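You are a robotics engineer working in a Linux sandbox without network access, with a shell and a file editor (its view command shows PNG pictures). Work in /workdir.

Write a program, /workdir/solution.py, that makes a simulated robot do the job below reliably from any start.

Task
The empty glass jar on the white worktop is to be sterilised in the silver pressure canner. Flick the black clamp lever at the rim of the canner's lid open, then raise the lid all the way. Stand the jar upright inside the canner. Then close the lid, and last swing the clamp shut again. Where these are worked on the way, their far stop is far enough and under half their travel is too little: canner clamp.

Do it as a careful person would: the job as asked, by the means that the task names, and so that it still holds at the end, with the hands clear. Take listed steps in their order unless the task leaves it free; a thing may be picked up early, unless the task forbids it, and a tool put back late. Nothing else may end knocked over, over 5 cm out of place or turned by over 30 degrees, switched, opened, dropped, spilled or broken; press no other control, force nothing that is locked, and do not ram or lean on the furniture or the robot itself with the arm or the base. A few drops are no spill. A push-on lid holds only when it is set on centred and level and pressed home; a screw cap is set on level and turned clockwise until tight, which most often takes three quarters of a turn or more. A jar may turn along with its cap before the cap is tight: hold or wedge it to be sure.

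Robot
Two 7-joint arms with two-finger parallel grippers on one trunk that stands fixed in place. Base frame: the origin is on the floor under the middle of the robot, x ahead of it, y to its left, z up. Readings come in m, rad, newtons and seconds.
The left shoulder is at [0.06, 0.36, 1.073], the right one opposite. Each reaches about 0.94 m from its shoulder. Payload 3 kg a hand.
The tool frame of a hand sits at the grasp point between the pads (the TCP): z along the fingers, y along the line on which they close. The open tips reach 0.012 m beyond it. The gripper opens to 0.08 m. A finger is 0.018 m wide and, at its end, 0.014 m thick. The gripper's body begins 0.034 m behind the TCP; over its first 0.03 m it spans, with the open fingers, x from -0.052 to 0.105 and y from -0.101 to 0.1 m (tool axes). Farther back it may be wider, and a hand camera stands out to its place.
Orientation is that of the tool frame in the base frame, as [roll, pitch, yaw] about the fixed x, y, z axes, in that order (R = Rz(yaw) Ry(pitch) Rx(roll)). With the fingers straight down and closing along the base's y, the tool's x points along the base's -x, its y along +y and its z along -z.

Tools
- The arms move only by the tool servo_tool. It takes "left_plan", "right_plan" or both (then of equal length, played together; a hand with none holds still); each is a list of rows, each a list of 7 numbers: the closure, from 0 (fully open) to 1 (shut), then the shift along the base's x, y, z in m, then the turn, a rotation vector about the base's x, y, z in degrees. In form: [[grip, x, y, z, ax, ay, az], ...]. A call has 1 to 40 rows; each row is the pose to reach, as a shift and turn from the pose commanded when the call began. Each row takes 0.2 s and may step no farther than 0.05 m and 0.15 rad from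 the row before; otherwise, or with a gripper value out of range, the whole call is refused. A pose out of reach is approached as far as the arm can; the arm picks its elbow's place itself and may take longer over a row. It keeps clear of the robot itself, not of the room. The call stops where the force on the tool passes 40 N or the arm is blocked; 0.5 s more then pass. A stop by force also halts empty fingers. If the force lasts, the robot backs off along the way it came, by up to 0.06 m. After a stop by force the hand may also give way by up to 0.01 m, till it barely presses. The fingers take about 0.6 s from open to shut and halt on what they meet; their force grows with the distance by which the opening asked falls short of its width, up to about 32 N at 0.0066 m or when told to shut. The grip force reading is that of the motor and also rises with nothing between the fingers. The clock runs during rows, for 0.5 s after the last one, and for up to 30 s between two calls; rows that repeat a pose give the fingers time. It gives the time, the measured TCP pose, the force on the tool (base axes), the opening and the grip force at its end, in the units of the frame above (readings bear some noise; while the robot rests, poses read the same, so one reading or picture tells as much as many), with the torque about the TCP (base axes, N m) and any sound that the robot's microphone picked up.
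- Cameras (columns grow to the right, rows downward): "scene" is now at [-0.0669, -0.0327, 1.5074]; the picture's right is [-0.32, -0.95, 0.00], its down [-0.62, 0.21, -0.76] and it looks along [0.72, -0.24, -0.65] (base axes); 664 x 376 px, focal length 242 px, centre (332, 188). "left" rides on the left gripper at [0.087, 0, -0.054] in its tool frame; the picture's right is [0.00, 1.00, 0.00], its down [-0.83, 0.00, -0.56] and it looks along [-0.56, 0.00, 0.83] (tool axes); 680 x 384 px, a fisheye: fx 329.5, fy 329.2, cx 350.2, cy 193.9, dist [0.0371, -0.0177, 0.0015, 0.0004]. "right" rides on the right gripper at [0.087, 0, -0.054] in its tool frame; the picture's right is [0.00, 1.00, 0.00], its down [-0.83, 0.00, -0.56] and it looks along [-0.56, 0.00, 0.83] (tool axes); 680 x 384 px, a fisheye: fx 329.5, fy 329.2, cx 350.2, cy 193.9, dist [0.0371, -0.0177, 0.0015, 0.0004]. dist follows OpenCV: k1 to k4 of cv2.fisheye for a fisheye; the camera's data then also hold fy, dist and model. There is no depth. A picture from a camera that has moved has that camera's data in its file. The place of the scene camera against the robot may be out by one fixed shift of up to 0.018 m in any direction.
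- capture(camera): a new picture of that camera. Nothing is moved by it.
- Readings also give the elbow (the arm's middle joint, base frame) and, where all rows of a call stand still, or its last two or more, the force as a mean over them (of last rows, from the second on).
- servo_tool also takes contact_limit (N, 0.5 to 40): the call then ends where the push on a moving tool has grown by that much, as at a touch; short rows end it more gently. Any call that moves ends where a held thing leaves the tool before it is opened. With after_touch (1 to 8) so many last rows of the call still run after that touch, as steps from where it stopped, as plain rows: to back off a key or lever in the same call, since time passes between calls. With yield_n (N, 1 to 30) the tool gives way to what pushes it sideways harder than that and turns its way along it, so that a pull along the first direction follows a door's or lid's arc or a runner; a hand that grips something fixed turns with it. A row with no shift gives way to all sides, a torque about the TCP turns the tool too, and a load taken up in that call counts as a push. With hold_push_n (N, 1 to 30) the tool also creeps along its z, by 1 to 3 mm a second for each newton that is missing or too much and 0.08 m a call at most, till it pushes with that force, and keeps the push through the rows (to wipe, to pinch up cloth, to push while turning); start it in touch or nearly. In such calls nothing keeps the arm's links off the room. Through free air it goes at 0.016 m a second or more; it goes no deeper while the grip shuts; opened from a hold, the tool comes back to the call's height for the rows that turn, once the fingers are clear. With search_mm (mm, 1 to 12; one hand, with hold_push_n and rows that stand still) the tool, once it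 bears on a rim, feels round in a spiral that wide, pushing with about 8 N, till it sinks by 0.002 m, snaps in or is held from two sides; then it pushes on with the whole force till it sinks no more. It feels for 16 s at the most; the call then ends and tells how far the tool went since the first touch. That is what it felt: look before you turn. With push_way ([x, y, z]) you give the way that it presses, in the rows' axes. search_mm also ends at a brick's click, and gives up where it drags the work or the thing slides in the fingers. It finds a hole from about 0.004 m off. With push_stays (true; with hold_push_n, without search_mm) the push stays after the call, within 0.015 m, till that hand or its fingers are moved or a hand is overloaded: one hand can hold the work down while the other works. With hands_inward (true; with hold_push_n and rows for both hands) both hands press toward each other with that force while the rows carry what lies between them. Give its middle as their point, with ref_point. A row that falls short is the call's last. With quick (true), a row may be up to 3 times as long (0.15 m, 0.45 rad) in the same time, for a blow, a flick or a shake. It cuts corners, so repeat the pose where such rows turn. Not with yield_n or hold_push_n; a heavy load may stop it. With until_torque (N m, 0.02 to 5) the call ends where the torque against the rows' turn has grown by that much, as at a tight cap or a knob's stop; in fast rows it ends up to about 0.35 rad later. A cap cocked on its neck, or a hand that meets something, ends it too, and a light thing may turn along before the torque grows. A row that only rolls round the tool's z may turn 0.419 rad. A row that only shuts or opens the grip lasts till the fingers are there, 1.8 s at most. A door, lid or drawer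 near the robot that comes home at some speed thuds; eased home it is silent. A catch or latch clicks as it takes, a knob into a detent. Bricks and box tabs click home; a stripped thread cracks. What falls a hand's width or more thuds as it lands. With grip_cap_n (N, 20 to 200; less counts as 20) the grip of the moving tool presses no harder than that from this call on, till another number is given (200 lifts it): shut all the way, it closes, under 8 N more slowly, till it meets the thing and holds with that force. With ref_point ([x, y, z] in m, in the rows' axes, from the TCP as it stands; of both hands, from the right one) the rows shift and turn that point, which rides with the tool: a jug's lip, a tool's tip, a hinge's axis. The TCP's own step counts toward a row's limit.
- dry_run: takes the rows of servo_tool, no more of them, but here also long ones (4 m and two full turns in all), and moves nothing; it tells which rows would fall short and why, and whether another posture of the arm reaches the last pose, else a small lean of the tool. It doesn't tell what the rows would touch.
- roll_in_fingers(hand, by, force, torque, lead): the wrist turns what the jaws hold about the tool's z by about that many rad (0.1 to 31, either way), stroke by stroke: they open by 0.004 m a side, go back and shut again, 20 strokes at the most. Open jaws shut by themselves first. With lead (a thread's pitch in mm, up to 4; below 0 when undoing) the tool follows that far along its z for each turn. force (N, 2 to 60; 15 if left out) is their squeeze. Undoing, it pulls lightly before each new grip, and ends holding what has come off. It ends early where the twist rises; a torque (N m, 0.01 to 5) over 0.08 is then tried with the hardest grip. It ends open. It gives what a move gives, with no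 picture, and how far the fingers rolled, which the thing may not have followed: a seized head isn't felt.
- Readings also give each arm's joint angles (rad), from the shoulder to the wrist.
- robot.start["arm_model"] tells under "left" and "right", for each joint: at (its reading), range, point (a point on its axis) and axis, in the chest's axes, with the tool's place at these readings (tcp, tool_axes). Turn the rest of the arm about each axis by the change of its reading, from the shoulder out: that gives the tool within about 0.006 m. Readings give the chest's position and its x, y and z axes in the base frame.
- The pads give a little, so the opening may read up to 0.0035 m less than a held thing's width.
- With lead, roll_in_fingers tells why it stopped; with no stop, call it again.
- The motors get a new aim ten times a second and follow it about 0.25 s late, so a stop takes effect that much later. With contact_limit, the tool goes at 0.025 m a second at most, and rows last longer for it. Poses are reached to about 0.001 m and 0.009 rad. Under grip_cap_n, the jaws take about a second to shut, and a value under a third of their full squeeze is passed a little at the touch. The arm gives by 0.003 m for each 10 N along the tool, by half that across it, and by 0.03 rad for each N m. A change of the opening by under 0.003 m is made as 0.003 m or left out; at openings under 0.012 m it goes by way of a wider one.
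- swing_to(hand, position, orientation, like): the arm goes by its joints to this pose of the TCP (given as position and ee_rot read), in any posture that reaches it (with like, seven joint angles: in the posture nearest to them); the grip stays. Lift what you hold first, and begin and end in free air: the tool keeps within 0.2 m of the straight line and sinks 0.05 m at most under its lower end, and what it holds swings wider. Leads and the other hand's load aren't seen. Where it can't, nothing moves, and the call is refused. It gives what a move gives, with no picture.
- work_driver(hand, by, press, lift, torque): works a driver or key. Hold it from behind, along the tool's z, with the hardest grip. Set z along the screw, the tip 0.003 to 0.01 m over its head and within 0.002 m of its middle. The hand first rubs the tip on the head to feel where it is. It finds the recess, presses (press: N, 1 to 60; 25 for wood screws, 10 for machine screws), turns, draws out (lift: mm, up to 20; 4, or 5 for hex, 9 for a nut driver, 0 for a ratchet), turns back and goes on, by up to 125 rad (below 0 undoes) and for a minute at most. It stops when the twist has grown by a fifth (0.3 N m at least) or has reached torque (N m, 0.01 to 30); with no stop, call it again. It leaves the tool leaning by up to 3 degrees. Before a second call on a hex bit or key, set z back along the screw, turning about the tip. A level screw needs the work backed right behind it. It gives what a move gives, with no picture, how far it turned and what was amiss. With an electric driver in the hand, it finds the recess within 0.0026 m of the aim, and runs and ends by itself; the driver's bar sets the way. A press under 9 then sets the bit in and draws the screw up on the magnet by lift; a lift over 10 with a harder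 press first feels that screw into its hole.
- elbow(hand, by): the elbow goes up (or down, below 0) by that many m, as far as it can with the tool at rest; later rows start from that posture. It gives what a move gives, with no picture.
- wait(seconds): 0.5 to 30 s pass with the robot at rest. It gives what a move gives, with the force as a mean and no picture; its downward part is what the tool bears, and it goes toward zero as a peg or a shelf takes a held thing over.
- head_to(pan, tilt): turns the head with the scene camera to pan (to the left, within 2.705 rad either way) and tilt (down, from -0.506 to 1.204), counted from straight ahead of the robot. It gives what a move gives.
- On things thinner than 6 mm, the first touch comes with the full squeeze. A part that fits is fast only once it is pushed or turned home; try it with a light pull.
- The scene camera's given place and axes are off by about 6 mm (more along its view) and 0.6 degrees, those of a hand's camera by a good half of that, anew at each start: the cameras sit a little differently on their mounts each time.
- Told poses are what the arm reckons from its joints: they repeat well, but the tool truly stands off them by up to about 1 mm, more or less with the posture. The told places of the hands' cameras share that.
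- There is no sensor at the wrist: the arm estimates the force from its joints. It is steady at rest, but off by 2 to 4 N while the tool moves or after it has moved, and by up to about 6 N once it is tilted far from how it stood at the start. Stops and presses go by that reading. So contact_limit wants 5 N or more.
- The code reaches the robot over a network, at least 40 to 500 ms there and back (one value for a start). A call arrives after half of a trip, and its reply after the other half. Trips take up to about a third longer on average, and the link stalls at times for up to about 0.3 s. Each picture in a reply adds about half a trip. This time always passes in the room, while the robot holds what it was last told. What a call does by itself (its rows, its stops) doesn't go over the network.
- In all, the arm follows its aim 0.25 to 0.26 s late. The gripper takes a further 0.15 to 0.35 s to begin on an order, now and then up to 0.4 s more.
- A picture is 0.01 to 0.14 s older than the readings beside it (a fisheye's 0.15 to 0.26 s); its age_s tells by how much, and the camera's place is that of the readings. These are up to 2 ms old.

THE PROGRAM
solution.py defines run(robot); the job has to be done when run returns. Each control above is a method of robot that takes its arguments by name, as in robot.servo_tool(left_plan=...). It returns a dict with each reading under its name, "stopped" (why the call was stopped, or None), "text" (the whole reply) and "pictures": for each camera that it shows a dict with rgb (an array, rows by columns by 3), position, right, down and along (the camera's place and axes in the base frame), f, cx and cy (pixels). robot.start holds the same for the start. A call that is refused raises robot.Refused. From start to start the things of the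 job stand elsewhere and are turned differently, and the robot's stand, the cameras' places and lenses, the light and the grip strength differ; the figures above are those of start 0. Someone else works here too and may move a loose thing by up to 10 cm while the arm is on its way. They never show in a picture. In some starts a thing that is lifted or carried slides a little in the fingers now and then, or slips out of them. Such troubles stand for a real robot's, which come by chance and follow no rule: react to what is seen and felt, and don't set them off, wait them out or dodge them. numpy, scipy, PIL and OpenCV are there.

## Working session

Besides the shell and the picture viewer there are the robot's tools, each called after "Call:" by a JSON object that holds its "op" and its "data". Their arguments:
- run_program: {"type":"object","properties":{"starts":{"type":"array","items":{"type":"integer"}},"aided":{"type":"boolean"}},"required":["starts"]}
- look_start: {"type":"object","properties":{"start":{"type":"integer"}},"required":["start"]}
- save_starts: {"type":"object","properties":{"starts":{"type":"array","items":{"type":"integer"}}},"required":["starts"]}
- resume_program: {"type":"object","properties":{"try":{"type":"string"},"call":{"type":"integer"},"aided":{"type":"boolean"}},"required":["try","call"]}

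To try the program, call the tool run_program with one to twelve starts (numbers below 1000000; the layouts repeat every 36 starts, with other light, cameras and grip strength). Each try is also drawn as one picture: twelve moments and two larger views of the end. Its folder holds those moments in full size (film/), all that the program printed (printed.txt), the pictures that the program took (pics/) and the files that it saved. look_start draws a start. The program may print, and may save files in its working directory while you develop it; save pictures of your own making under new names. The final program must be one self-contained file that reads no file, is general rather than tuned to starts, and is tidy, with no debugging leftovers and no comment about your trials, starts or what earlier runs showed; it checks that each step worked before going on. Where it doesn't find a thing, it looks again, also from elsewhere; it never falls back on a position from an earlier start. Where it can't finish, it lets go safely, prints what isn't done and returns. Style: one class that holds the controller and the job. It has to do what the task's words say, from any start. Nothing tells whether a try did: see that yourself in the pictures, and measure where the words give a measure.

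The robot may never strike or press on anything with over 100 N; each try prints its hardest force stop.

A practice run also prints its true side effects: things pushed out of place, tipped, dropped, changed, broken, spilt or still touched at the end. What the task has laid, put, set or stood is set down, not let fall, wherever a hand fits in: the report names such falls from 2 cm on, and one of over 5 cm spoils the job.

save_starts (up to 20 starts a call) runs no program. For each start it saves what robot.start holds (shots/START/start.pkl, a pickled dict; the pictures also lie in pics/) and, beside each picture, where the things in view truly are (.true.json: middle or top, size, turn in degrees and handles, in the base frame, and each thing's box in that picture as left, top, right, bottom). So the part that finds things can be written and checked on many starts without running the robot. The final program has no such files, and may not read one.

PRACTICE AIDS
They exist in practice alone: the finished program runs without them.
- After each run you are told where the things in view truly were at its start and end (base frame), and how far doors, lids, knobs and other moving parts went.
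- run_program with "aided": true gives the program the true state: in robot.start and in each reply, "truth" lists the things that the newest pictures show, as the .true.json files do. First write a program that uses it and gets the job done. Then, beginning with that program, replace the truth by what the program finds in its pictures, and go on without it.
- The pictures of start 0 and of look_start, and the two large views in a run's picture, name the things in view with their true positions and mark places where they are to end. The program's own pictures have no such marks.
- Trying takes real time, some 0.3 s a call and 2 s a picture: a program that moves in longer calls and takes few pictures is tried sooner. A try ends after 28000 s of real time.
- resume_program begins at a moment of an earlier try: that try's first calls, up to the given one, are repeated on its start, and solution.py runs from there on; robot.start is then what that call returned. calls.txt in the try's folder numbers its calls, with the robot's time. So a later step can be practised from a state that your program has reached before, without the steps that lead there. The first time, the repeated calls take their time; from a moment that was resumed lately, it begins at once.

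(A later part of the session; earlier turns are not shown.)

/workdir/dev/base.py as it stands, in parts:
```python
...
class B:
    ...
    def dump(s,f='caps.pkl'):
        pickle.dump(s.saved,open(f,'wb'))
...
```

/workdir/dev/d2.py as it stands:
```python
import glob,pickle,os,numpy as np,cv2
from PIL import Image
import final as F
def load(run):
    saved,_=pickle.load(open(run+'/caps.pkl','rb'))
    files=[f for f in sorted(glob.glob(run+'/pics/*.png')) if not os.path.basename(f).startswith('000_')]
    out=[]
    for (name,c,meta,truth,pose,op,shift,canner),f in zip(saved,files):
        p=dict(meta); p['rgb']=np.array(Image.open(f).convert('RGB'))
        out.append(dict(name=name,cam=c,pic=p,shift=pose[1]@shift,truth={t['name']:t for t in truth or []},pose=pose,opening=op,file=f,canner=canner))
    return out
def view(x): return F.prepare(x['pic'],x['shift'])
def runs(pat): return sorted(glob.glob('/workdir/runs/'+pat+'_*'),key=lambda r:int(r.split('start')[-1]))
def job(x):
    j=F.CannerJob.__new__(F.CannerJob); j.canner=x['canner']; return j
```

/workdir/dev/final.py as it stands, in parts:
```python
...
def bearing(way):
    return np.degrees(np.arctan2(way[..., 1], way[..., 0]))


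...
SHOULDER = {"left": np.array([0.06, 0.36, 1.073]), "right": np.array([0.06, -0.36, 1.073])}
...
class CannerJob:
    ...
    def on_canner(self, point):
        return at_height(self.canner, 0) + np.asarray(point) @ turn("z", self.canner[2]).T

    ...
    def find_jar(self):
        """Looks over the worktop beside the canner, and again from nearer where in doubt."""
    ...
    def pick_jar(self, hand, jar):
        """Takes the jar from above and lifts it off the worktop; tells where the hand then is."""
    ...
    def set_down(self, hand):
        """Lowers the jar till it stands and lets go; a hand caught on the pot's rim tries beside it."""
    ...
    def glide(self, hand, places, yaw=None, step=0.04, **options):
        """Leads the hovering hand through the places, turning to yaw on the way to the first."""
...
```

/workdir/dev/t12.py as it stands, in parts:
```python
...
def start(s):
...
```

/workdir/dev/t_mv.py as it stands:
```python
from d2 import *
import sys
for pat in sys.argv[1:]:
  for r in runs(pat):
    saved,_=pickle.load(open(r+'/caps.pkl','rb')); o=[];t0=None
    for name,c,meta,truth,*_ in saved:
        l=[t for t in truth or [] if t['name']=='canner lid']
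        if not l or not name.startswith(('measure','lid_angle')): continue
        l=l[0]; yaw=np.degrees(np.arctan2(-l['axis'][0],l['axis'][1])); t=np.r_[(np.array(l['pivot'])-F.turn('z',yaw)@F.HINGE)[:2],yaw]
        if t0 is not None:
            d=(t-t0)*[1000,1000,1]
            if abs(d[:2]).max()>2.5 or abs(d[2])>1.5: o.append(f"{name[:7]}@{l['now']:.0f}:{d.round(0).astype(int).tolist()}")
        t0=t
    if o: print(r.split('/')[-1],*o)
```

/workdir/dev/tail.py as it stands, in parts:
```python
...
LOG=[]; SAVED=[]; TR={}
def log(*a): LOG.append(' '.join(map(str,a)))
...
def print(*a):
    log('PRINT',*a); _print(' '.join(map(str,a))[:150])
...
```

Call:
{"op": "run_program", "data": {"starts": [40,45,50,53,56,62,68,71,84,98,104,121], "aided": true}}

```text
start 40: the program ran to its end; ended at 244 s after 99 calls; force stops 0; side effects: none; picture: runs/025_start40/film.png
truly, at the start (base frame, m): canner clamp middle [0.372, 0.15, 1.094], turned to 0.0 degrees (shut 0.0, open 90.0); canner lid middle [0.499, 0.15, 1.08], turned to -0.0 degrees (shut 0.0, open 100.0); cream jar middle [0.563, -0.179, 0.959], turned -172.0 degrees; canner vent middle [0.494, 0.09, 1.1], turned to -0.0 degrees (shut 0.0, open 50.0); cinnamon tin middle [0.808, 0.23, 1.391], turned -85.0 degrees
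truly, at the end (base frame, m): canner clamp middle [0.373, 0.15, 1.094], turned to -0.0 degrees (shut 0.0, open 90.0); canner lid middle [0.5, 0.151, 1.08], turned to -0.0 degrees (shut 0.0, open 100.0); kitchen scale tare button middle [0.464, -0.385, 0.919], slid to -0.0 (shut 0.0, open 0.002)
truly, parts that move: canner clamp turns from 0 (shut) to 90 (open) degrees: 0 at the start, 0 to 90 on the way, -0 at the end; canner lid turns from 0 (shut) to 100 (open) degrees: -0 at the start, -0 to 100 on the way, -0 at the end; canner vent turns from 0 (shut) to 50 (open) degrees: -0 at the start, -0 to -0 on the way, 0 at the end; kitchen scale tare button slides from 0 (shut) to 2 (open) mm: -0 at the start, -0 to -0 on the way, -0 at the end; baking left drawer slides from 0 (shut) to 345 (open) mm: 0 at the start, 0 to 0 on the way, 0 at the end; baking right drawer slides from 0 (shut) to 345 (open) mm: 0 at the start, 0 to 0 on the way, 0 at the end; baking dresser left door turns from 0 (shut) to 105 (open) degrees: 0 at the start, 0 to 0 on the way, 0 at the end
Done: the jar stands in the clamped canner

start 45: the program ran to its end; ended at 260 s after 98 calls; force stops 0; side effects: none; picture: runs/025_start45/film.png
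truly, at the start (base frame, m): canner clamp middle [0.473, 0.262, 1.094], turned to 0.0 degrees (shut 0.0, open 90.0); canner lid middle [0.6, 0.262, 1.08], turned to -0.0 degrees (shut 0.0, open 100.0); cream jar middle [0.495, -0.128, 0.959], turned -162.0 degrees
truly, at the end (base frame, m): canner clamp middle [0.476, 0.249, 1.094], turned to 0.0 degrees (shut 0.0, open 90.0); canner lid middle [0.603, 0.257, 1.08], turned to -0.0 degrees (shut 0.0, open 100.0); canner vent middle [0.602, 0.197, 1.1], turned to 0.0 degrees (shut 0.0, open 50.0); kitchen scale tare button middle [0.514, -0.435, 0.919], slid to -0.0 (shut 0.0, open 0.002)
truly, parts that move: canner clamp turns from 0 (shut) to 90 (open) degrees: 0 at the start, 0 to 90 on the way, 0 at the end; canner lid turns from 0 (shut) to 100 (open) degrees: -0 at the start, -0 to 100 on the way, -0 at the end; canner vent turns from 0 (shut) to 50 (open) degrees: -0 at the start, -0 to 0.1 on the way, 0 at the end; baking left drawer slides from 0 (shut) to 345 (open) mm: 0 at the start, 0 to 0 on the way, 0 at the end; kitchen scale tare button slides from 0 (shut) to 2 (open) mm: -0 at the start, -0 to -0 on the way, -0 at the end; baking dresser left door turns from 0 (shut) to 105 (open) degrees: 0 at the start, 0 to 0 on the way, 0 at the end; baking right drawer slides from 0 (shut) to 345 (open) mm: 0 at the start, 0 to 0 on the way, 0 at the end; sifter crank turns from 0 (shut) to 360 (open) degrees: 0 at the start, 0 to 0 on the way, 0 at the end
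Done: the jar stands in the clamped canner

start 50: the program ran to its end; ended at 247 s after 99 calls; force stops 0; side effects: none; picture: runs/025_start50/film.png
truly, at the start (base frame, m): canner clamp middle [0.473, 0.232, 1.094], turned to 0.0 degrees (shut 0.0, open 90.0); canner lid middle [0.6, 0.232, 1.08], turned to -0.0 degrees (shut 0.0, open 100.0); cream jar middle [0.64, -0.051, 0.959], turned -120.0 degrees; canner vent middle [0.595, 0.172, 1.1], turned to -0.0 degrees (shut 0.0, open 50.0)
truly, at the end (base frame, m): canner clamp middle [0.472, 0.23, 1.094], turned to -0.0 degrees (shut 0.0, open 90.0); canner lid middle [0.599, 0.231, 1.08], turned to -0.0 degrees (shut 0.0, open 100.0); canner vent middle [0.594, 0.171, 1.1], turned to 0.0 degrees (shut 0.0, open 50.0)
truly, parts that move: canner clamp turns from 0 (shut) to 90 (open) degrees: 0 at the start, 0 to 90 on the way, -0 at the end; canner lid turns from 0 (shut) to 100 (open) degrees: -0 at the start, -0 to 100 on the way, -0 at the end; canner vent turns from 0 (shut) to 50 (open) degrees: -0 at the start, -0 to -0 on the way, 0 at the end; baking left drawer slides from 0 (shut) to 345 (open) mm: 0 at the start, 0 to 0 on the way, 0 at the end; kitchen scale tare button slides from 0 (shut) to 2 (open) mm: -0 at the start, -0 to -0 on the way, -0 at the end; baking dresser left door turns from 0 (shut) to 105 (open) degrees: 0 at the start, 0 to 0 on the way, 0 at the end; baking right drawer slides from 0 (shut) to 345 (open) mm: 0 at the start, 0 to 0 on the way, 0 at the end
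Done: the jar stands in the clamped canner

start 53: the program ran to its end; ended at 270 s after 120 calls; force stops 0; side effects: none; picture: runs/025_start53/film.png
truly, at the start (base frame, m): canner clamp middle [0.473, 0.196, 1.094], turned to 0.0 degrees (shut 0.0, open 90.0); canner lid middle [0.6, 0.196, 1.08], turned to -0.0 degrees (shut 0.0, open 100.0); cream jar middle [0.692, -0.071, 0.959], turned -149.0 degrees; canner vent middle [0.595, 0.136, 1.1], turned to -0.0 degrees (shut 0.0, open 50.0)
truly, at the end (base frame, m): canner clamp middle [0.474, 0.19, 1.094], turned to 0.0 degrees (shut 0.0, open 90.0); canner lid middle [0.601, 0.195, 1.08], turned to -0.0 degrees (shut 0.0, open 100.0)
truly, parts that move: canner clamp turns from 0 (shut) to 90 (open) degrees: 0 at the start, 0 to 90 on the way, 0 at the end; canner lid turns from 0 (shut) to 100 (open) degrees: -0 at the start, -0 to 100 on the way, -0 at the end; canner vent turns from 0 (shut) to 50 (open) degrees: -0 at the start, -0 to -0 on the way, 0 at the end; baking left drawer slides from 0 (shut) to 345 (open) mm: 0 at the start, 0 to 0 on the way, 0 at the end; kitchen scale tare button slides from 0 (shut) to 2 (open) mm: -0 at the start, -0 to -0 on the way, -0 at the end; baking dresser left door turns from 0 (shut) to 105 (open) degrees: 0 at the start, 0 to 0 on the way, 0 at the end; baking right drawer slides from 0 (shut) to 345 (open) mm: 0 at the start, 0 to 0 on the way, 0 at the end
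Done: the jar stands in the clamped canner

start 56: the program ran to its end; ended at 277 s after 111 calls; force stops 0; side effects: none; picture: runs/025_start56/film.png
truly, at the start (base frame, m): canner clamp middle [0.423, 0.326, 1.094], turned to 0.0 degrees (shut 0.0, open 90.0); canner lid middle [0.55, 0.326, 1.08], turned to -0.0 degrees (shut 0.0, open 100.0); cream jar middle [0.5, -0.117, 0.959], turned 120.0 degrees; canner vent middle [0.545, 0.266, 1.1], turned to -0.0 degrees (shut 0.0, open 50.0); cinnamon tin middle [0.809, 0.23, 1.391], turned -85.0 degrees
truly, at the end (base frame, m): canner clamp middle [0.421, 0.328, 1.094], turned to -0.0 degrees (shut 0.0, open 90.0); canner lid middle [0.548, 0.327, 1.08], turned to -0.0 degrees (shut 0.0, open 100.0); canner vent middle [0.542, 0.267, 1.1], turned to 0.0 degrees (shut 0.0, open 50.0); kitchen scale tare button middle [0.464, -0.385, 0.919], slid to -0.0 (shut 0.0, open 0.002); pressure canner middle [0.544, 0.327, 0.985], turned -91.0 degrees
truly, parts that move: canner clamp turns from 0 (shut) to 90 (open) degrees: 0 at the start, 0 to 90 on the way, -0 at the end; canner lid turns from 0 (shut) to 100 (open) degrees: -0 at the start, -0 to 100 on the way, -0 at the end; canner vent turns from 0 (shut) to 50 (open) degrees: -0 at the start, -0 to -0 on the way, 0 at the end; kitchen scale tare button slides from 0 (shut) to 2 (open) mm: -0 at the start, -0 to -0 on the way, -0 at the end; baking left drawer slides from 0 (shut) to 345 (open) mm: 0 at the start, 0 to 0 on the way, 0 at the end; baking dresser left door turns from 0 (shut) to 105 (open) degrees: 0 at the start, 0 to 0 on the way, 0 at the end; baking right drawer slides from 0 (shut) to 345 (open)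 mm: 0 at the start, 0 to 0 on the way, 0 at the end; sifter crank turns from 0 (shut) to 360 (open) degrees: 0 at the start, 0 to 0 on the way, 0 at the end
Could not stand the jar in the canner yet: the jar is no longer where it was seen
Done: the jar stands in the clamped canner

start 62: the program ran to its end; ended at 310 s after 131 calls; force stops 0; side effects: none; picture: runs/025_start62/film.png
truly, at the start (base frame, m): canner clamp middle [0.473, 0.282, 1.094], turned to 0.0 degrees (shut 0.0, open 90.0); canner lid middle [0.6, 0.282, 1.08], turned to -0.0 degrees (shut 0.0, open 100.0); cream jar middle [0.6, -0.158, 0.959], turned 108.0 degrees; canner vent middle [0.595, 0.222, 1.1], turned to -0.0 degrees (shut 0.0, open 50.0)
truly, at the end (base frame, m): canner clamp middle [0.474, 0.276, 1.094], turned to 0.0 degrees (shut 0.0, open 90.0); canner lid middle [0.601, 0.28, 1.08], turned to -0.0 degrees (shut 0.0, open 100.0); canner vent middle [0.598, 0.22, 1.1], turned to 0.0 degrees (shut 0.0, open 50.0)
truly, parts that move: canner clamp turns from 0 (shut) to 90 (open) degrees: 0 at the start, 0 to 90 on the way, 0 at the end; canner lid turns from 0 (shut) to 100 (open) degrees: -0 at the start, -0 to 100 on the way, -0 at the end; canner vent turns from 0 (shut) to 50 (open) degrees: -0 at the start, -0 to -0 on the way, 0 at the end; kitchen scale tare button slides from 0 (shut) to 2 (open) mm: -0 at the start, -0 to -0 on the way, -0 at the end; baking left drawer slides from 0 (shut) to 345 (open) mm: 0 at the start, 0 to 0 on the way, 0 at the end; baking dresser left door turns from 0 (shut) to 105 (open) degrees: 0 at the start, 0 to 0 on the way, 0 at the end; sifter crank turns from 0 (shut) to 360 (open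) degrees: 0 at the start, 0 to 0 on the way, 0 at the end; baking right drawer slides from 0 (shut) to 345 (open) mm: 0 at the start, 0 to 0 on the way, 0 at the end
Could not stand the jar in the canner yet: stopped in row 3 (left hand): the held thing left the tool; the commanded pose is now the measured one
Could not stand the jar in the canner yet: the jar is no longer where it was seen
Done: the jar stands in the clamped canner

start 68: the program ran to its end; ended at 268 s after 120 calls; force stops 0; side effects: none; picture: runs/025_start68/film.png
truly, at the start (base frame, m): canner clamp middle [0.423, 0.273, 1.094], turned to 0.0 degrees (shut 0.0, open 90.0); canner lid middle [0.55, 0.273, 1.08], turned to -0.0 degrees (shut 0.0, open 100.0); cream jar middle [0.658, -0.131, 0.959], turned -93.0 degrees; canner vent middle [0.545, 0.213, 1.1], turned to -0.0 degrees (shut 0.0, open 50.0)
truly, at the end (base frame, m): canner clamp middle [0.425, 0.266, 1.094], turned to 0.0 degrees (shut 0.0, open 90.0); canner lid middle [0.552, 0.27, 1.08], turned to -0.0 degrees (shut 0.0, open 100.0); canner vent middle [0.549, 0.21, 1.1], turned to 0.0 degrees (shut 0.0, open 50.0); kitchen scale tare button middle [0.464, -0.435, 0.919], slid to -0.0 (shut 0.0, open 0.002)
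truly, parts that move: canner clamp turns from 0 (shut) to 90 (open) degrees: 0 at the start, 0 to 90 on the way, 0 at the end; canner lid turns from 0 (shut) to 100 (open) degrees: -0 at the start, -0 to 100 on the way, -0 at the end; canner vent turns from 0 (shut) to 50 (open) degrees: -0 at the start, -0 to -0 on the way, 0 at the end; kitchen scale tare button slides from 0 (shut) to 2 (open) mm: -0 at the start, -0 to -0 on the way, -0 at the end; baking left drawer slides from 0 (shut) to 345 (open) mm: 0 at the start, 0 to 0 on the way, 0 at the end; baking dresser left door turns from 0 (shut) to 105 (open) degrees: 0 at the start, 0 to 0 on the way, 0 at the end; baking right drawer slides from 0 (shut) to 345 (open) mm: 0 at the start, 0 to 0 on the way, 0 at the end; sifter crank turns from 0 (shut) to 360 (open) degrees: 0 at the start, 0 to 0 on the way, 0 at the end
Done: the jar stands in the clamped canner

start 71: the program ran to its end; ended at 239 s after 99 calls; force stops 0; side effects: none; picture: runs/025_start71/film.png
truly, at the start (base frame, m): canner clamp middle [0.473, 0.094, 1.094], turned to 0.0 degrees (shut 0.0, open 90.0); canner lid middle [0.6, 0.094, 1.08], turned to -0.0 degrees (shut 0.0, open 100.0); cream jar middle [0.691, -0.174, 0.959], turned 8.0 degrees
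truly, at the end (base frame, m): canner clamp middle [0.474, 0.088, 1.094], turned to 0.0 degrees (shut 0.0, open 90.0); canner lid middle [0.601, 0.092, 1.08], turned to -0.0 degrees (shut 0.0, open 100.0)
truly, parts that move: canner clamp turns from 0 (shut) to 90 (open) degrees: 0 at the start, 0 to 90 on the way, 0 at the end; canner lid turns from 0 (shut) to 100 (open) degrees: -0 at the start, -0 to 100 on the way, -0 at the end; canner vent turns from 0 (shut) to 50 (open) degrees: -0 at the start, -0 to -0 on the way, 0 at the end; baking left drawer slides from 0 (shut) to 345 (open) mm: 0 at the start, 0 to 0 on the way, 0 at the end; kitchen scale tare button slides from 0 (shut) to 2 (open) mm: -0 at the start, -0 to -0 on the way, -0 at the end; baking dresser left door turns from 0 (shut) to 105 (open) degrees: 0 at the start, 0 to 0 on the way, 0 at the end; baking right drawer slides from 0 (shut) to 345 (open) mm: 0 at the start, 0 to 0 on the way, 0 at the end
Done: the jar stands in the clamped canner

start 84: the program ran to its end; ended at 233 s after 98 calls; force stops 0; side effects: none; picture: runs/025_start84/film.png
truly, at the start (base frame, m): canner clamp middle [0.523, 0.111, 1.094], turned to 0.0 degrees (shut 0.0, open 90.0); canner lid middle [0.65, 0.111, 1.08], turned to -0.0 degrees (shut 0.0, open 100.0); cream jar middle [0.58, -0.113, 0.959], turned -112.0 degrees
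truly, at the end (base frame, m): canner clamp middle [0.522, 0.108, 1.094], turned to 0.0 degrees (shut 0.0, open 90.0); canner lid middle [0.65, 0.11, 1.08], turned to -0.0 degrees (shut 0.0, open 100.0)
truly, parts that move: canner clamp turns from 0 (shut) to 90 (open) degrees: 0 at the start, 0 to 90 on the way, 0 at the end; canner lid turns from 0 (shut) to 100 (open) degrees: -0 at the start, -0 to 100 on the way, -0 at the end; canner vent turns from 0 (shut) to 50 (open) degrees: -0 at the start, -0 to -0 on the way, 0 at the end; baking left drawer slides from 0 (shut) to 345 (open) mm: 0 at the start, 0 to 0 on the way, 0 at the end; kitchen scale tare button slides from 0 (shut) to 2 (open) mm: -0 at the start, -0 to -0 on the way, -0 at the end; baking dresser left door turns from 0 (shut) to 105 (open) degrees: 0 at the start, 0 to 0 on the way, 0 at the end; baking right drawer slides from 0 (shut) to 345 (open) mm: 0 at the start, 0 to 0 on the way, 0 at the end
Done: the jar stands in the clamped canner

start 98: the program ran to its end; ended at 222 s after 99 calls; force stops 0; side effects: none; picture: runs/025_start98/film.png
truly, at the start (base frame, m): canner clamp middle [0.473, 0.282, 1.094], turned to 0.0 degrees (shut 0.0, open 90.0); canner lid middle [0.6, 0.282, 1.08], turned to -0.0 degrees (shut 0.0, open 100.0); cream jar middle [0.6, -0.158, 0.959], turned 108.0 degrees; canner vent middle [0.595, 0.222, 1.1], turned to -0.0 degrees (shut 0.0, open 50.0)
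truly, at the end (base frame, m): canner clamp middle [0.473, 0.28, 1.094], turned to -0.0 degrees (shut 0.0, open 90.0); canner lid middle [0.6, 0.282, 1.08], turned to -0.0 degrees (shut 0.0, open 100.0); canner vent middle [0.595, 0.222, 1.1], turned to 0.0 degrees (shut 0.0, open 50.0)
truly, parts that move: canner clamp turns from 0 (shut) to 90 (open) degrees: 0 at the start, 0 to 90 on the way, -0 at the end; canner lid turns from 0 (shut) to 100 (open) degrees: -0 at the start, -0 to 100 on the way, -0 at the end; canner vent turns from 0 (shut) to 50 (open) degrees: -0 at the start, -0 to -0 on the way, 0 at the end; baking left drawer slides from 0 (shut) to 345 (open) mm: 0 at the start, 0 to 0 on the way, 0 at the end; kitchen scale tare button slides from 0 (shut) to 2 (open) mm: -0 at the start, -0 to -0 on the way, -0 at the end; baking dresser left door turns from 0 (shut) to 105 (open) degrees: 0 at the start, 0 to 0 on the way, 0 at the end; sifter crank turns from 0 (shut) to 360 (open) degrees: 0 at the start, 0 to 0 on the way, 0 at the end; baking right drawer slides from 0 (shut) to 345 (open) mm: 0 at the start, 0 to 0 on the way, 0 at the end
Done: the jar stands in the clamped canner

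start 104: the program ran to its end; ended at 292 s after 119 calls; force stops 0; side effects: none; picture: runs/025_start104/film.png
truly, at the start (base frame, m): canner clamp middle [0.423, 0.273, 1.094], turned to 0.0 degrees (shut 0.0, open 90.0); canner lid middle [0.55, 0.273, 1.08], turned to -0.0 degrees (shut 0.0, open 100.0); cream jar middle [0.658, -0.131, 0.959], turned -93.0 degrees; canner vent middle [0.545, 0.213, 1.1], turned to -0.0 degrees (shut 0.0, open 50.0); cinnamon tin middle [0.809, 0.18, 1.391], turned -85.0 degrees; nutmeg tin middle [0.806, -0.038, 1.391], turned -98.0 degrees; allspice tin middle [0.809, -0.113, 1.391], turned -81.0 degrees; ginger tin middle [0.808, 0.106, 1.391], turned -76.0 degrees; baking dresser left door middle [0.739, 0.054, 1.631], turned to 0.0 degrees (shut 0.0, open 105.0)
truly, at the end (base frame, m): canner clamp middle [0.427, 0.265, 1.094], turned to 0.0 degrees (shut 0.0, open 90.0); canner lid middle [0.554, 0.27, 1.08], turned to -0.0 degrees (shut 0.0, open 100.0); canner vent middle [0.551, 0.21, 1.1], turned to 0.0 degrees (shut 0.0, open 50.0); kitchen scale tare button middle [0.464, -0.435, 0.919], slid to -0.0 (shut 0.0, open 0.002)
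truly, parts that move: canner clamp turns from 0 (shut) to 90 (open) degrees: 0 at the start, 0 to 90 on the way, 0 at the end; canner lid turns from 0 (shut) to 100 (open) degrees: -0 at the start, -0 to 100 on the way, -0 at the end; canner vent turns from 0 (shut) to 50 (open) degrees: -0 at the start, -0 to -0 on the way, 0 at the end; baking dresser left door turns from 0 (shut) to 105 (open) degrees: 0 at the start, 0 to 0 on the way, 0 at the end; kitchen scale tare button slides from 0 (shut) to 2 (open) mm: -0 at the start, -0 to -0 on the way, -0 at the end; baking left drawer slides from 0 (shut) to 345 (open) mm: 0 at the start, 0 to 0 on the way, 0 at the end; baking right drawer slides from 0 (shut) to 345 (open) mm: 0 at the start, 0 to 0 on the way, 0 at the end; sifter crank turns from 0 (shut) to 360 (open) degrees: 0 at the start, 0 to 0 on the way, 0 at the end
Done: the jar stands in the clamped canner

start 121: the program ran to its end; ended at 253 s after 99 calls; force stops 0; side effects: none; picture: runs/025_start121/film.png
truly, at the start (base frame, m): canner clamp middle [0.524, 0.05, 1.094], turned to 0.0 degrees (shut 0.0, open 90.0); canner lid middle [0.651, 0.05, 1.08], turned to -0.0 degrees (shut 0.0, open 100.0); cream jar middle [0.694, -0.203, 0.959], turned 75.0 degrees; canner vent middle [0.646, -0.01, 1.1], turned to -0.0 degrees (shut 0.0, open 50.0); nutmeg tin middle [0.856, -0.088, 1.391], turned -98.0 degrees; cinnamon tin middle [0.859, 0.13, 1.391], turned -85.0 degrees; cloves tin middle [0.856, -0.018, 1.391], turned -102.0 degrees; ginger tin middle [0.858, 0.056, 1.391], turned -76.0 degrees
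truly, at the end (base frame, m): canner clamp middle [0.526, 0.044, 1.094], turned to 0.0 degrees (shut 0.0, open 90.0); canner lid middle [0.653, 0.049, 1.08], turned to -0.0 degrees (shut 0.0, open 100.0)
truly, parts that move: canner clamp turns from 0 (shut) to 90 (open) degrees: 0 at the start, 0 to 90 on the way, 0 at the end; canner lid turns from 0 (shut) to 100 (open) degrees: -0 at the start, -0 to 100 on the way, -0 at the end; canner vent turns from 0 (shut) to 50 (open) degrees: -0 at the start, -0 to -0 on the way, 0 at the end; baking left drawer slides from 0 (shut) to 345 (open) mm: 0 at the start, 0 to 0 on the way, 0 at the end; kitchen scale tare button slides from 0 (shut) to 2 (open) mm: -0 at the start, -0 to -0 on the way, -0 at the end; baking dresser left door turns from 0 (shut) to 105 (open) degrees: 0 at the start, 0 to 0 on the way, 0 at the end; baking right drawer slides from 0 (shut) to 345 (open) mm: 0 at the start, 0 to 0 on the way, 0 at the end
Done: the jar stands in the clamped canner
```

```bash
cd /workdir/dev; python summ.py 025; python t_mv.py 025; grep -h "JAR\|PRINT\|feel_down" ../runs/025_start62/log.txt | sed 's/ q \[.*\]//' | cut -c1-150
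```

```text
start40 fit>0.58 other<0.38 e1.5 lever 0/0 89/90 90/90 -0/-0 | jar m0.31 f0.81/3 s0.70/1 s0.57/2 m0.78/0 | rim 0.68/2 | lid 99/100 99/100 | set 0.997 0.997 | F7 open_lid
start45 fit>0.59 other<0.39 e2.3 lever -1/0 90/90 89/90 0/0 | jar m0.31 f0.80/2 s0.74/1 s0.57/1 m0.75/1 | rim 0.70/2 | lid 100/100 99.5/100 | set 0.996 0.996 | F9 open_lid
start50 fit>0.59 other<0.36 e2.1 lever 0/0 90/90 89/90 0/-0 | jar m0.31 f0.80/1 s0.70/1 s0.57/0 m0.75/3 | rim 0.70/1 | lid 100/100 100/100 | set 0.995 0.995 | F8 open_lid
start53 fit>0.56 other<0.40 e1.7 lever 0/0 89/90 88/90 0/0 | jar m0.30 f0.73/1 s0.71/1 s0.54/1 m0.31 f0.83/2 s0.75/1 s0.63/1 m0.77/1 | rim 0.72/3 | lid 99.5/100 99.5/100 | set 0.99 0.99 0.996 0.996 | F8 open_lid
start56 fit>0.57 other<0.39 e1.3 lever -0/0 88/90 90/90 -1/-0 | jar m0.30 f0.85/3 s0.12/30 m0.30 f0.80/3 s0.76/0 s0.64/1 m0.79/3 | rim 0.64/1 | lid 100/100 100/100 | set 0.996 0.996 | F7 open_lid
       PRINT Could not stand the jar in the canner yet: the jar is no longer where it was seen
start62 fit>0.63 other<0.40 e2.0 lever -1/0 90/90 88/90 -0/0 | jar m0.34 f0.86/1 s0.76/0 s0.61/0 m0.32 f0.86/1 s0.14/34 m0.33 f0.84/2 s0.77/0 s0.63/1 m0.73/3 | rim 0.74/1 | lid 99.5/100 99/100 | set 0.996 0.996 | F7 lower_by_knob<close_lid
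       !!pick_jar<load_jar 127.8 l [0.6, -0.158, 1.021] err [0.3, 0.2, 1.1] 0.2 F [1.4, -1.0, 3.5] op 0.0685 2.6 stopped in row 3 (left hand): the held thing left the tool; the commanded pose is no
       PRINT Could not stand the jar in the canner yet: stopped in row 3 (left hand): the held thing left the tool; the commanded pose is now the measured one
       PRINT Could not stand the jar in the canner yet: the jar is no longer where it was seen
start68 fit>0.59 other<0.40 e1.8 lever -0/0 88/90 89/90 -1/0 | jar m0.30 f0.60/2 s0.66/2 s0.55/2 m0.33 f0.82/2 s0.78/1 s0.64/2 m0.74/2 | rim 0.70/2 | lid 100/100 100/100 | set 0.99 0.99 0.996 0.995 | F8 open_lid
start71 fit>0.60 other<0.39 e2.1 lever 0/0 88/90 89/90 0/0 | jar m0.31 f0.76/3 s0.66/1 s0.58/1 m0.74/1 | rim 0.72/2 | lid 99.5/100 99/100 | set 0.996 0.996 | F10 open_lid
start84 fit>0.60 other<0.40 e2.9 lever -1/0 89/90 88/90 0/0 | jar m0.27 f0.81/2 s0.67/2 s0.58/1 m0.72/1 | rim 0.55/4 | lid 100/100 100/100 | set 0.997 0.997 | F8 open_lid
start98 fit>0.60 other<0.40 e1.6 lever 0/0 90/90 91/90 -0/-0 | jar m0.29 f0.87/1 s0.77/1 s0.69/0 m0.73/3 | rim 0.71/0 | lid 100/100 100/100 | set 0.996 0.996 | F7 open_lid
start104 fit>0.54 other<0.37 e2.8 lever -0/0 88/90 88/90 -0/0 | jar m0.29 f0.67/2 s0.56/4 s0.45/1 m0.31 f0.83/2 s0.71/1 s0.51/2 m0.76/1 | rim 0.69/2 | lid 98/100 98.5/100 | set 0.99 0.989 0.997 0.996 | F9 open_lid
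       !!grip<reach_round_body 122.6 r [0.657, -0.128, 1.017] err [0.5, -0.2, 2.9] 0.3 F [-0.6, 1.2, 3.0] op 0.0684 31.5 stopped in row 2 (right hand): the held thing left the tool; the commanded p
    ~  grip<withdraw 66.8 l [0.545, 0.271, 1.191] err [2.5, 0.8, 2.1] 0.5 F [0.0, 0.8, -1.1] op 0.0634 0.0  
start121 fit>0.57 other<0.36 e2.2 lever 0/0 89/90 89/90 1/0 | jar m0.29 f0.78/2 s0.72/1 s0.56/2 m0.79/2 | rim 0.66/0 | lid 99.5/100 99/100 | set 0.997 0.996 | F11 grip<lead_by_edge
    ~  grip<withdraw 65.8 l [0.644, 0.05, 1.191] err [1.8, 0.3, 2.9] 0.3 F [0.0, -2.2, -2.0] op 0.0632 0.1  
025_start45 lid_ang@100:[0, -3, 2]
025_start53 lid_ang@100:[-1, -3, 2]
025_start104 measure@-0:[1, -2, 2]
   JAR measure_canner score 0.34 [0.64, 0.27] err [39.7, 428.0] ([0.6, -0.158, 0.959], 0)
   JAR find_jar<stand_jar score 0.86 [0.599, -0.159] err [-1.3, -0.7] ([0.6, -0.158, 0.959], 0)
   JAR sight_jar<pick_jar score 0.76 [0.6, -0.158] err [0.2, -0.2] ([0.6, -0.158, 0.959], 0)
feel_down<pick_jar 119.5 l [0.6, -0.158, 1.014] err [-0.3, -0.1, 0.1] 0.1 F [-0.2, -1.5, 1.3] op 0.08 0.1  
   JAR sight_jar<pick_jar score 0.61 [0.6, -0.158] err [0.2, 0.3] ([0.6, -0.158, 0.959], 0)
feel_down<reach_round_body 124.6 l [0.6, -0.158, 0.99] err [-0.1, -0.2, 0.4] 0.1 F [1.0, -0.7, 2.2] op 0.08 0.0  
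PRINT Could not stand the jar in the canner yet: stopped in row 3 (left hand): the held thing left the tool; the commanded pose is now the measured on
   JAR measure_canner score 0.32 [0.64, 0.269] err [40.0, 427.8] ([0.6, -0.159, 0.959], 0)
   JAR find_jar<stand_jar score 0.86 [0.599, -0.16] err [-1.0, -0.8] ([0.6, -0.159, 0.959], 0)
   JAR sight_jar<pick_jar score 0.14 [0.607, -0.119] err [-17.5, -28.8] ([0.624, -0.09, 0.959], 0)
PRINT Could not stand the jar in the canner yet: the jar is no longer where it was seen
   JAR measure_canner score 0.33 [0.64, 0.265] err [16.0, 354.6] ([0.624, -0.09, 0.959], 0)
   JAR find_jar<stand_jar score 0.84 [0.623, -0.091] err [-1.5, -1.5] ([0.624, -0.09, 0.959], 0)
   JAR sight_jar<pick_jar score 0.77 [0.624, -0.09] err [0.0, 0.0] ([0.624, -0.09, 0.959], 0)
feel_down<pick_jar 188.0 l [0.623, -0.09, 1.014] err [-0.6, 0.1, -0.2] 0.2 F [0.3, -1.1, 1.8] op 0.08 0.0  
   JAR sight_jar<pick_jar score 0.63 [0.623, -0.091] err [-1.0, -1.0] ([0.624, -0.09, 0.959], 0)
feel_down<reach_round_body 193.5 l [0.624, -0.089, 0.99] err [-0.5, 1.0, 0.1] 0.2 F [-1.3, -0.9, 1.5] op 0.08 0.0  
!!feel_down<set_down 210.1 l [0.604, 0.287, 0.996] err [-0.5, 0.5, 16.3] 0.2 F [0.8, -0.3, -1.5] op 0.0777 25.8 stopped in row 2 (left hand): the forc
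!!feel_down<set_down 211.3 l [0.605, 0.287, 0.996] err [-0.1, 0.5, 16.3] 0.2 F [1.1, 0.0, -1.8] op 0.0777 25.8 stopped in row 1 (left hand): the force
   JAR measure_canner score 0.73 [0.604, 0.285] err [-1.5, -2.1] ([0.605, 0.287, 0.965], 0)
PRINT Done: the jar stands in the clamped canner
```

View /workdir/runs/025_start62/film.png

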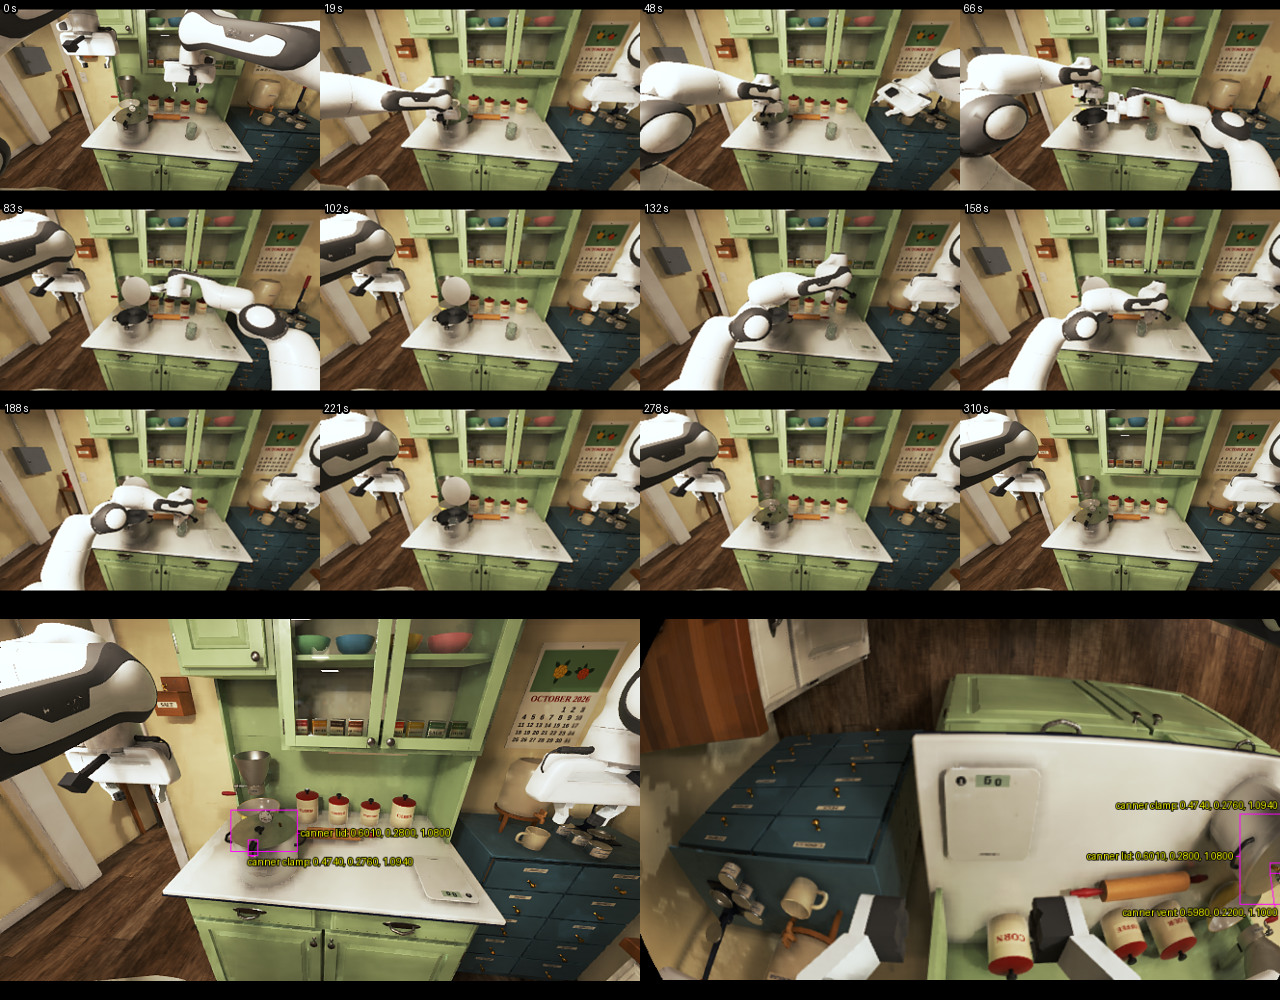

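```bash
cd /workdir/dev; grep -B3 -A8 '^!!grip<reach' ../runs/025_start104/log.txt | sed 's/ q \[.*\]//' | cut -c1-190; echo; for r in ../runs/02[45]_*; do echo $(basename $r) $(grep "grip<reach_round\|grip<pick_jar" $r/log.txt | sed 's/.* op //; s/ q .*//' | tr '\n' '|') ' rel:' $(grep -A1 'feel_down<set_down' $r/log.txt | grep 'grip<withdraw' | sed 's/.* F //; s/ q .*//'); done
```

```text
pick_jar<bring_jar_near 117.7 r [0.657, -0.128, 1.046] err [0.0, -0.4, 0.5] 0.2 F [0.1, -1.3, 0.6] op 0.0799 0.0  
feel_down<pick_jar 119.8 r [0.657, -0.128, 1.014] err [0.4, -0.1, -0.1] 0.3 F [-0.7, -0.5, 1.4] op 0.0799 0.0  
   JAR sight_jar<pick_jar score 0.45 [0.659, -0.131] err [0.7, -0.0] ([0.658, -0.131, 0.959], 0)
!!grip<reach_round_body 122.6 r [0.657, -0.128, 1.017] err [0.5, -0.2, 2.9] 0.3 F [-0.6, 1.2, 3.0] op 0.0684 31.5 stopped in row 2 (right hand): the held thing left the tool; the commanded p
grip<reach_round_body 124.1 r [0.657, -0.128, 1.017] err [0.0, 0.0, 0.0] 0.0 F [0.5, 0.9, 2.2] op 0.0799 0.1  
feel_down<reach_round_body 126.1 r [0.658, -0.128, 0.99] err [0.5, -0.1, -0.2] 0.0 F [0.6, -1.2, 1.4] op 0.0799 0.1  
grip<pick_jar 128.2 r [0.658, -0.128, 0.99] err [0.5, 0.0, -0.4] 0.0 F [1.0, -0.3, 0.5] op 0.0778 38.7  
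pick_jar<bring_jar_near 129.7 r [0.657, -0.128, 1.019] err [0.2, -0.2, -0.6] 0.2 F [0.6, 0.6, -2.5] op 0.0778 38.3  
bring_jar_near<stand_jar 131.9 r [0.507, -0.003, 1.02] err [0.1, -0.2, 0.0] 0.3 F [2.1, 0.5, -1.6] op 0.0778 38.8  
set_down<bring_jar_near 133.1 r [0.507, -0.003, 1.02] err [0.3, -0.4, 0.0] 0.3 F [1.4, 0.0, -1.1] op 0.0778 39.3  
!!feel_down<set_down 135.5 r [0.507, -0.002, 0.99] err [0.6, 0.1, 9.6] 0.3 F [0.6, -0.6, -1.1] op 0.0778 39.4 stopped in row 1 (right hand): the force on the tool changed by as much as was a
!!feel_down<set_down 136.8 r [0.507, -0.002, 0.989] err [-0.1, 0.0, 9.3] 0.2 F [0.7, -0.4, -2.1] op 0.0778 39.4 stopped in row 1 (right hand): the force on the tool changed by as much as was

024_start0 0.0697 0.1|0.0796 0.1|0.0741 32.3|  rel: [-0.7, 0.1, -0.5] op 0.0801 0.0
024_start15 0.07 0.7|0.08 0.0|0.0775 29.4|  rel: [-1.2, 0.1, -2.0] op 0.08 0.0
024_start18 0.0696 0.0|0.0795 0.1|0.0772 25.3|  rel: [1.9, 1.3, 0.2] op 0.0799 0.1
024_start23 0.07 0.0|0.08 0.0|0.0754 36.8|  rel: [2.1, -2.4, -0.3] op 0.08 0.1
024_start24 0.0703 1.0|0.08 0.0|0.0777 34.7|  rel: [-0.4, 2.5, -0.2] op 0.08 0.0
024_start27 0.07 28.4|0.0796 0.1|0.0776 30.4|  rel: [0.4, -0.8, 2.0] op 0.08 0.1
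024_start29 0.0702 0.4|0.0801 0.0|0.0766 32.0|  rel: [-1.2, -0.9, -0.6] op 0.0801 0.1
024_start34 0.0699 1.0|0.08 0.0|0.0774 40.8|  rel: [0.4, 0.2, -1.5] op 0.08 0.1
024_start5 0.0699 0.4|0.0802 0.1|0.0779 24.8|  rel: [2.7, 0.1, -0.1] op 0.0802 0.0
024_start7 0.0699 0.0|0.08 0.1|0.075 45.0|  rel: [-0.9, 1.3, -1.6] op 0.08 0.0
025_start104 0.0684 31.5|0.0799 0.1|0.0778 38.7|0.0701 0.4|0.0799 0.1|0.0756 39.4|  rel: [0.7, -0.5, -0.2] op 0.0799 0.0 [0.7, 2.7, -3.6] op 0.0799 0.0
025_start121 0.07 0.7|0.0799 0.0|0.0775 26.0|  rel: [-0.6, -0.3, 0.4] op 0.0799 0.0
025_start40 0.0702 0.0|0.0801 0.0|0.0777 28.0|  rel: [-0.5, -0.3, -1.9] op 0.0801 0.0
025_start45 0.07 0.1|0.0799 0.0|0.0765 31.3|  rel: [1.5, 1.0, 0.7] op 0.0799 0.1
025_start50 0.07 0.0|0.0799 0.1|0.0738 40.0|  rel: [2.0, 0.2, 1.0] op 0.0799 0.0
025_start53 0.0698 0.1|0.0798 0.1|0.0757 43.3|0.07 0.0|0.08 0.1|0.0775 44.5|  rel: [0.1, -0.1, 0.3] op 0.08 0.0 [-2.5, -0.5, 0.4] op 0.08 0.0
025_start56 0.0699 0.1|0.0799 0.2|0.0755 28.0|  rel: [1.6, 1.0, 0.6] op 0.0799 0.1
025_start62 0.0701 0.3|0.08 0.1|0.0777 26.2|0.0701 0.1|0.08 0.1|0.0777 25.6|  rel: [0.9, 0.0, 0.9] op 0.08 0.1
025_start68 0.0701 0.2|0.08 0.0|0.0778 21.9|0.0701 0.3|0.08 0.1|0.0756 22.2|  rel: [-0.9, -0.6, -0.7] op 0.08 0.1 [0.1, 0.4, 0.8] op 0.08 0.0
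025_start71 0.0701 0.1|0.08 0.0|0.0765 30.8|  rel: [1.2, -0.8, 0.8] op 0.08 0.1
025_start84 0.0699 0.0|0.0802 0.1|0.0756 33.5|  rel: [-0.1, -1.3, 0.7] op 0.0802 0.0
025_start98 0.0703 1.3|0.0799 0.1|0.0777 37.2|  rel: [-0.9, -0.4, 2.3] op 0.0799 0.0
```

```bash
cd /workdir/dev; cat > t_mv2.py <<'E'
from d2 import *
for pat in '011 012 013 024 025'.split():
  for r in runs(pat):
    saved,_=pickle.load(open(r+'/caps.pkl','rb')); t0=None
    for name,c,meta,truth,pose,op,sh,can in saved:
        l=[t for t in truth or [] if t['name']=='cream jar']
        if not l or l[0]['centre'][2]>0.961: continue
        t=np.array(l[0]['centre'][:2])
        if t0 is not None and np.linalg.norm(t-t0)>0.015 and name.startswith('sight'):
            print(r.split('/')[-1],name,'from',(t0-can[:2]).round(3),'to',(t-can[:2]).round(3),'d %.3f'%np.linalg.norm(t-t0),'dist %.3f'%np.linalg.norm(t-can[:2]),'abs',t)
        t0=t
E
python t_mv2.py
```

```text
011_start10 sight_jar<pick_jar from [-0.088 -0.255] to [-0.126 -0.206] d 0.062 dist 0.242 abs [ 0.556 -0.108]
011_start25 sight_jar<pick_jar from [ 0.106 -0.366] to [ 0.156 -0.447] d 0.095 dist 0.474 abs [ 0.807 -0.236]
012_start8 sight_jar<pick_jar from [-0.021 -0.251] to [ 0.054 -0.22 ] d 0.081 dist 0.227 abs [ 0.655 -0.246]
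013_start3 sight_jar<pick_jar from [-0.079 -0.253] to [ 0.014 -0.266] d 0.094 dist 0.266 abs [ 0.57  -0.166]
013_start4 sight_jar<pick_jar from [ 0.069 -0.332] to [ 0.143 -0.334] d 0.074 dist 0.364 abs [ 0.637 -0.181]
013_start30 sight_jar<pick_jar from [-0.13  -0.215] to [-0.035 -0.198] d 0.097 dist 0.201 abs [ 0.515 -0.109]
013_start33 sight_jar<pick_jar from [ 0.067 -0.23 ] to [ 0.128 -0.238] d 0.062 dist 0.271 abs [ 0.682 -0.199]
024_start18 sight_jar<pick_jar from [-0.006 -0.233] to [ 0.049 -0.242] d 0.056 dist 0.247 abs [ 0.652 -0.187]
025_start56 sight_jar<pick_jar from [-0.048 -0.443] to [ 0.023 -0.439] d 0.071 dist 0.440 abs [ 0.571 -0.113]
025_start62 sight_jar<pick_jar from [-0.001 -0.438] to [ 0.023 -0.369] d 0.073 dist 0.370 abs [ 0.624 -0.09 ]
```

```bash
cd /workdir; cat > dev/inj.py <<'E'

class Inj(Dev):
    todo=None
    def stand_jar(s):
        if s.todo is None:
            k=int(round(s.robot.start['right_position'][0]*1e4))
            s.todo=list(TARGETS[min(TARGETS,key=lambda y:abs(y-s.canner[1]))])
        if not s.todo: return super().stand_jar()
        off=s.todo.pop(0); jar=s.find_jar(); h='right'
        s.reach_round_body=lambda hand: None
        try: lifted=s.pick_jar(h,jar)
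        finally: del s.reach_round_body
        goal=s.on_canner((*off,lifted[2])); yaw=bearing(s.canner[:2]-goal[:2]); yaw=min(yaw,bearing(goal-SHOULDER[h])+95)
        out=goal+0.05*np.r_[off,0]/np.linalg.norm(off)
        s.glide(h,[out,goal],yaw,step=0.03); s.set_down(h); log('INJECTED',off)
TARGETS={0.04:[(0,-0.18)],0.055:[(0.08,-0.155)],0.049:[(-0.11,-0.13)],0.134:[(-0.035,-0.195)],0.11:[(0.04,-0.17)]}
def run(robot):
    try: Inj(robot).run()
    finally:
        pickle.dump((SAVED,[]),open('caps.pkl','wb')); open('log.txt','w').write('\n'.join(LOG))
E
cat dev/final.py dev/tail.py dev/inj.py > solution.py
```

```text
(no output)
```

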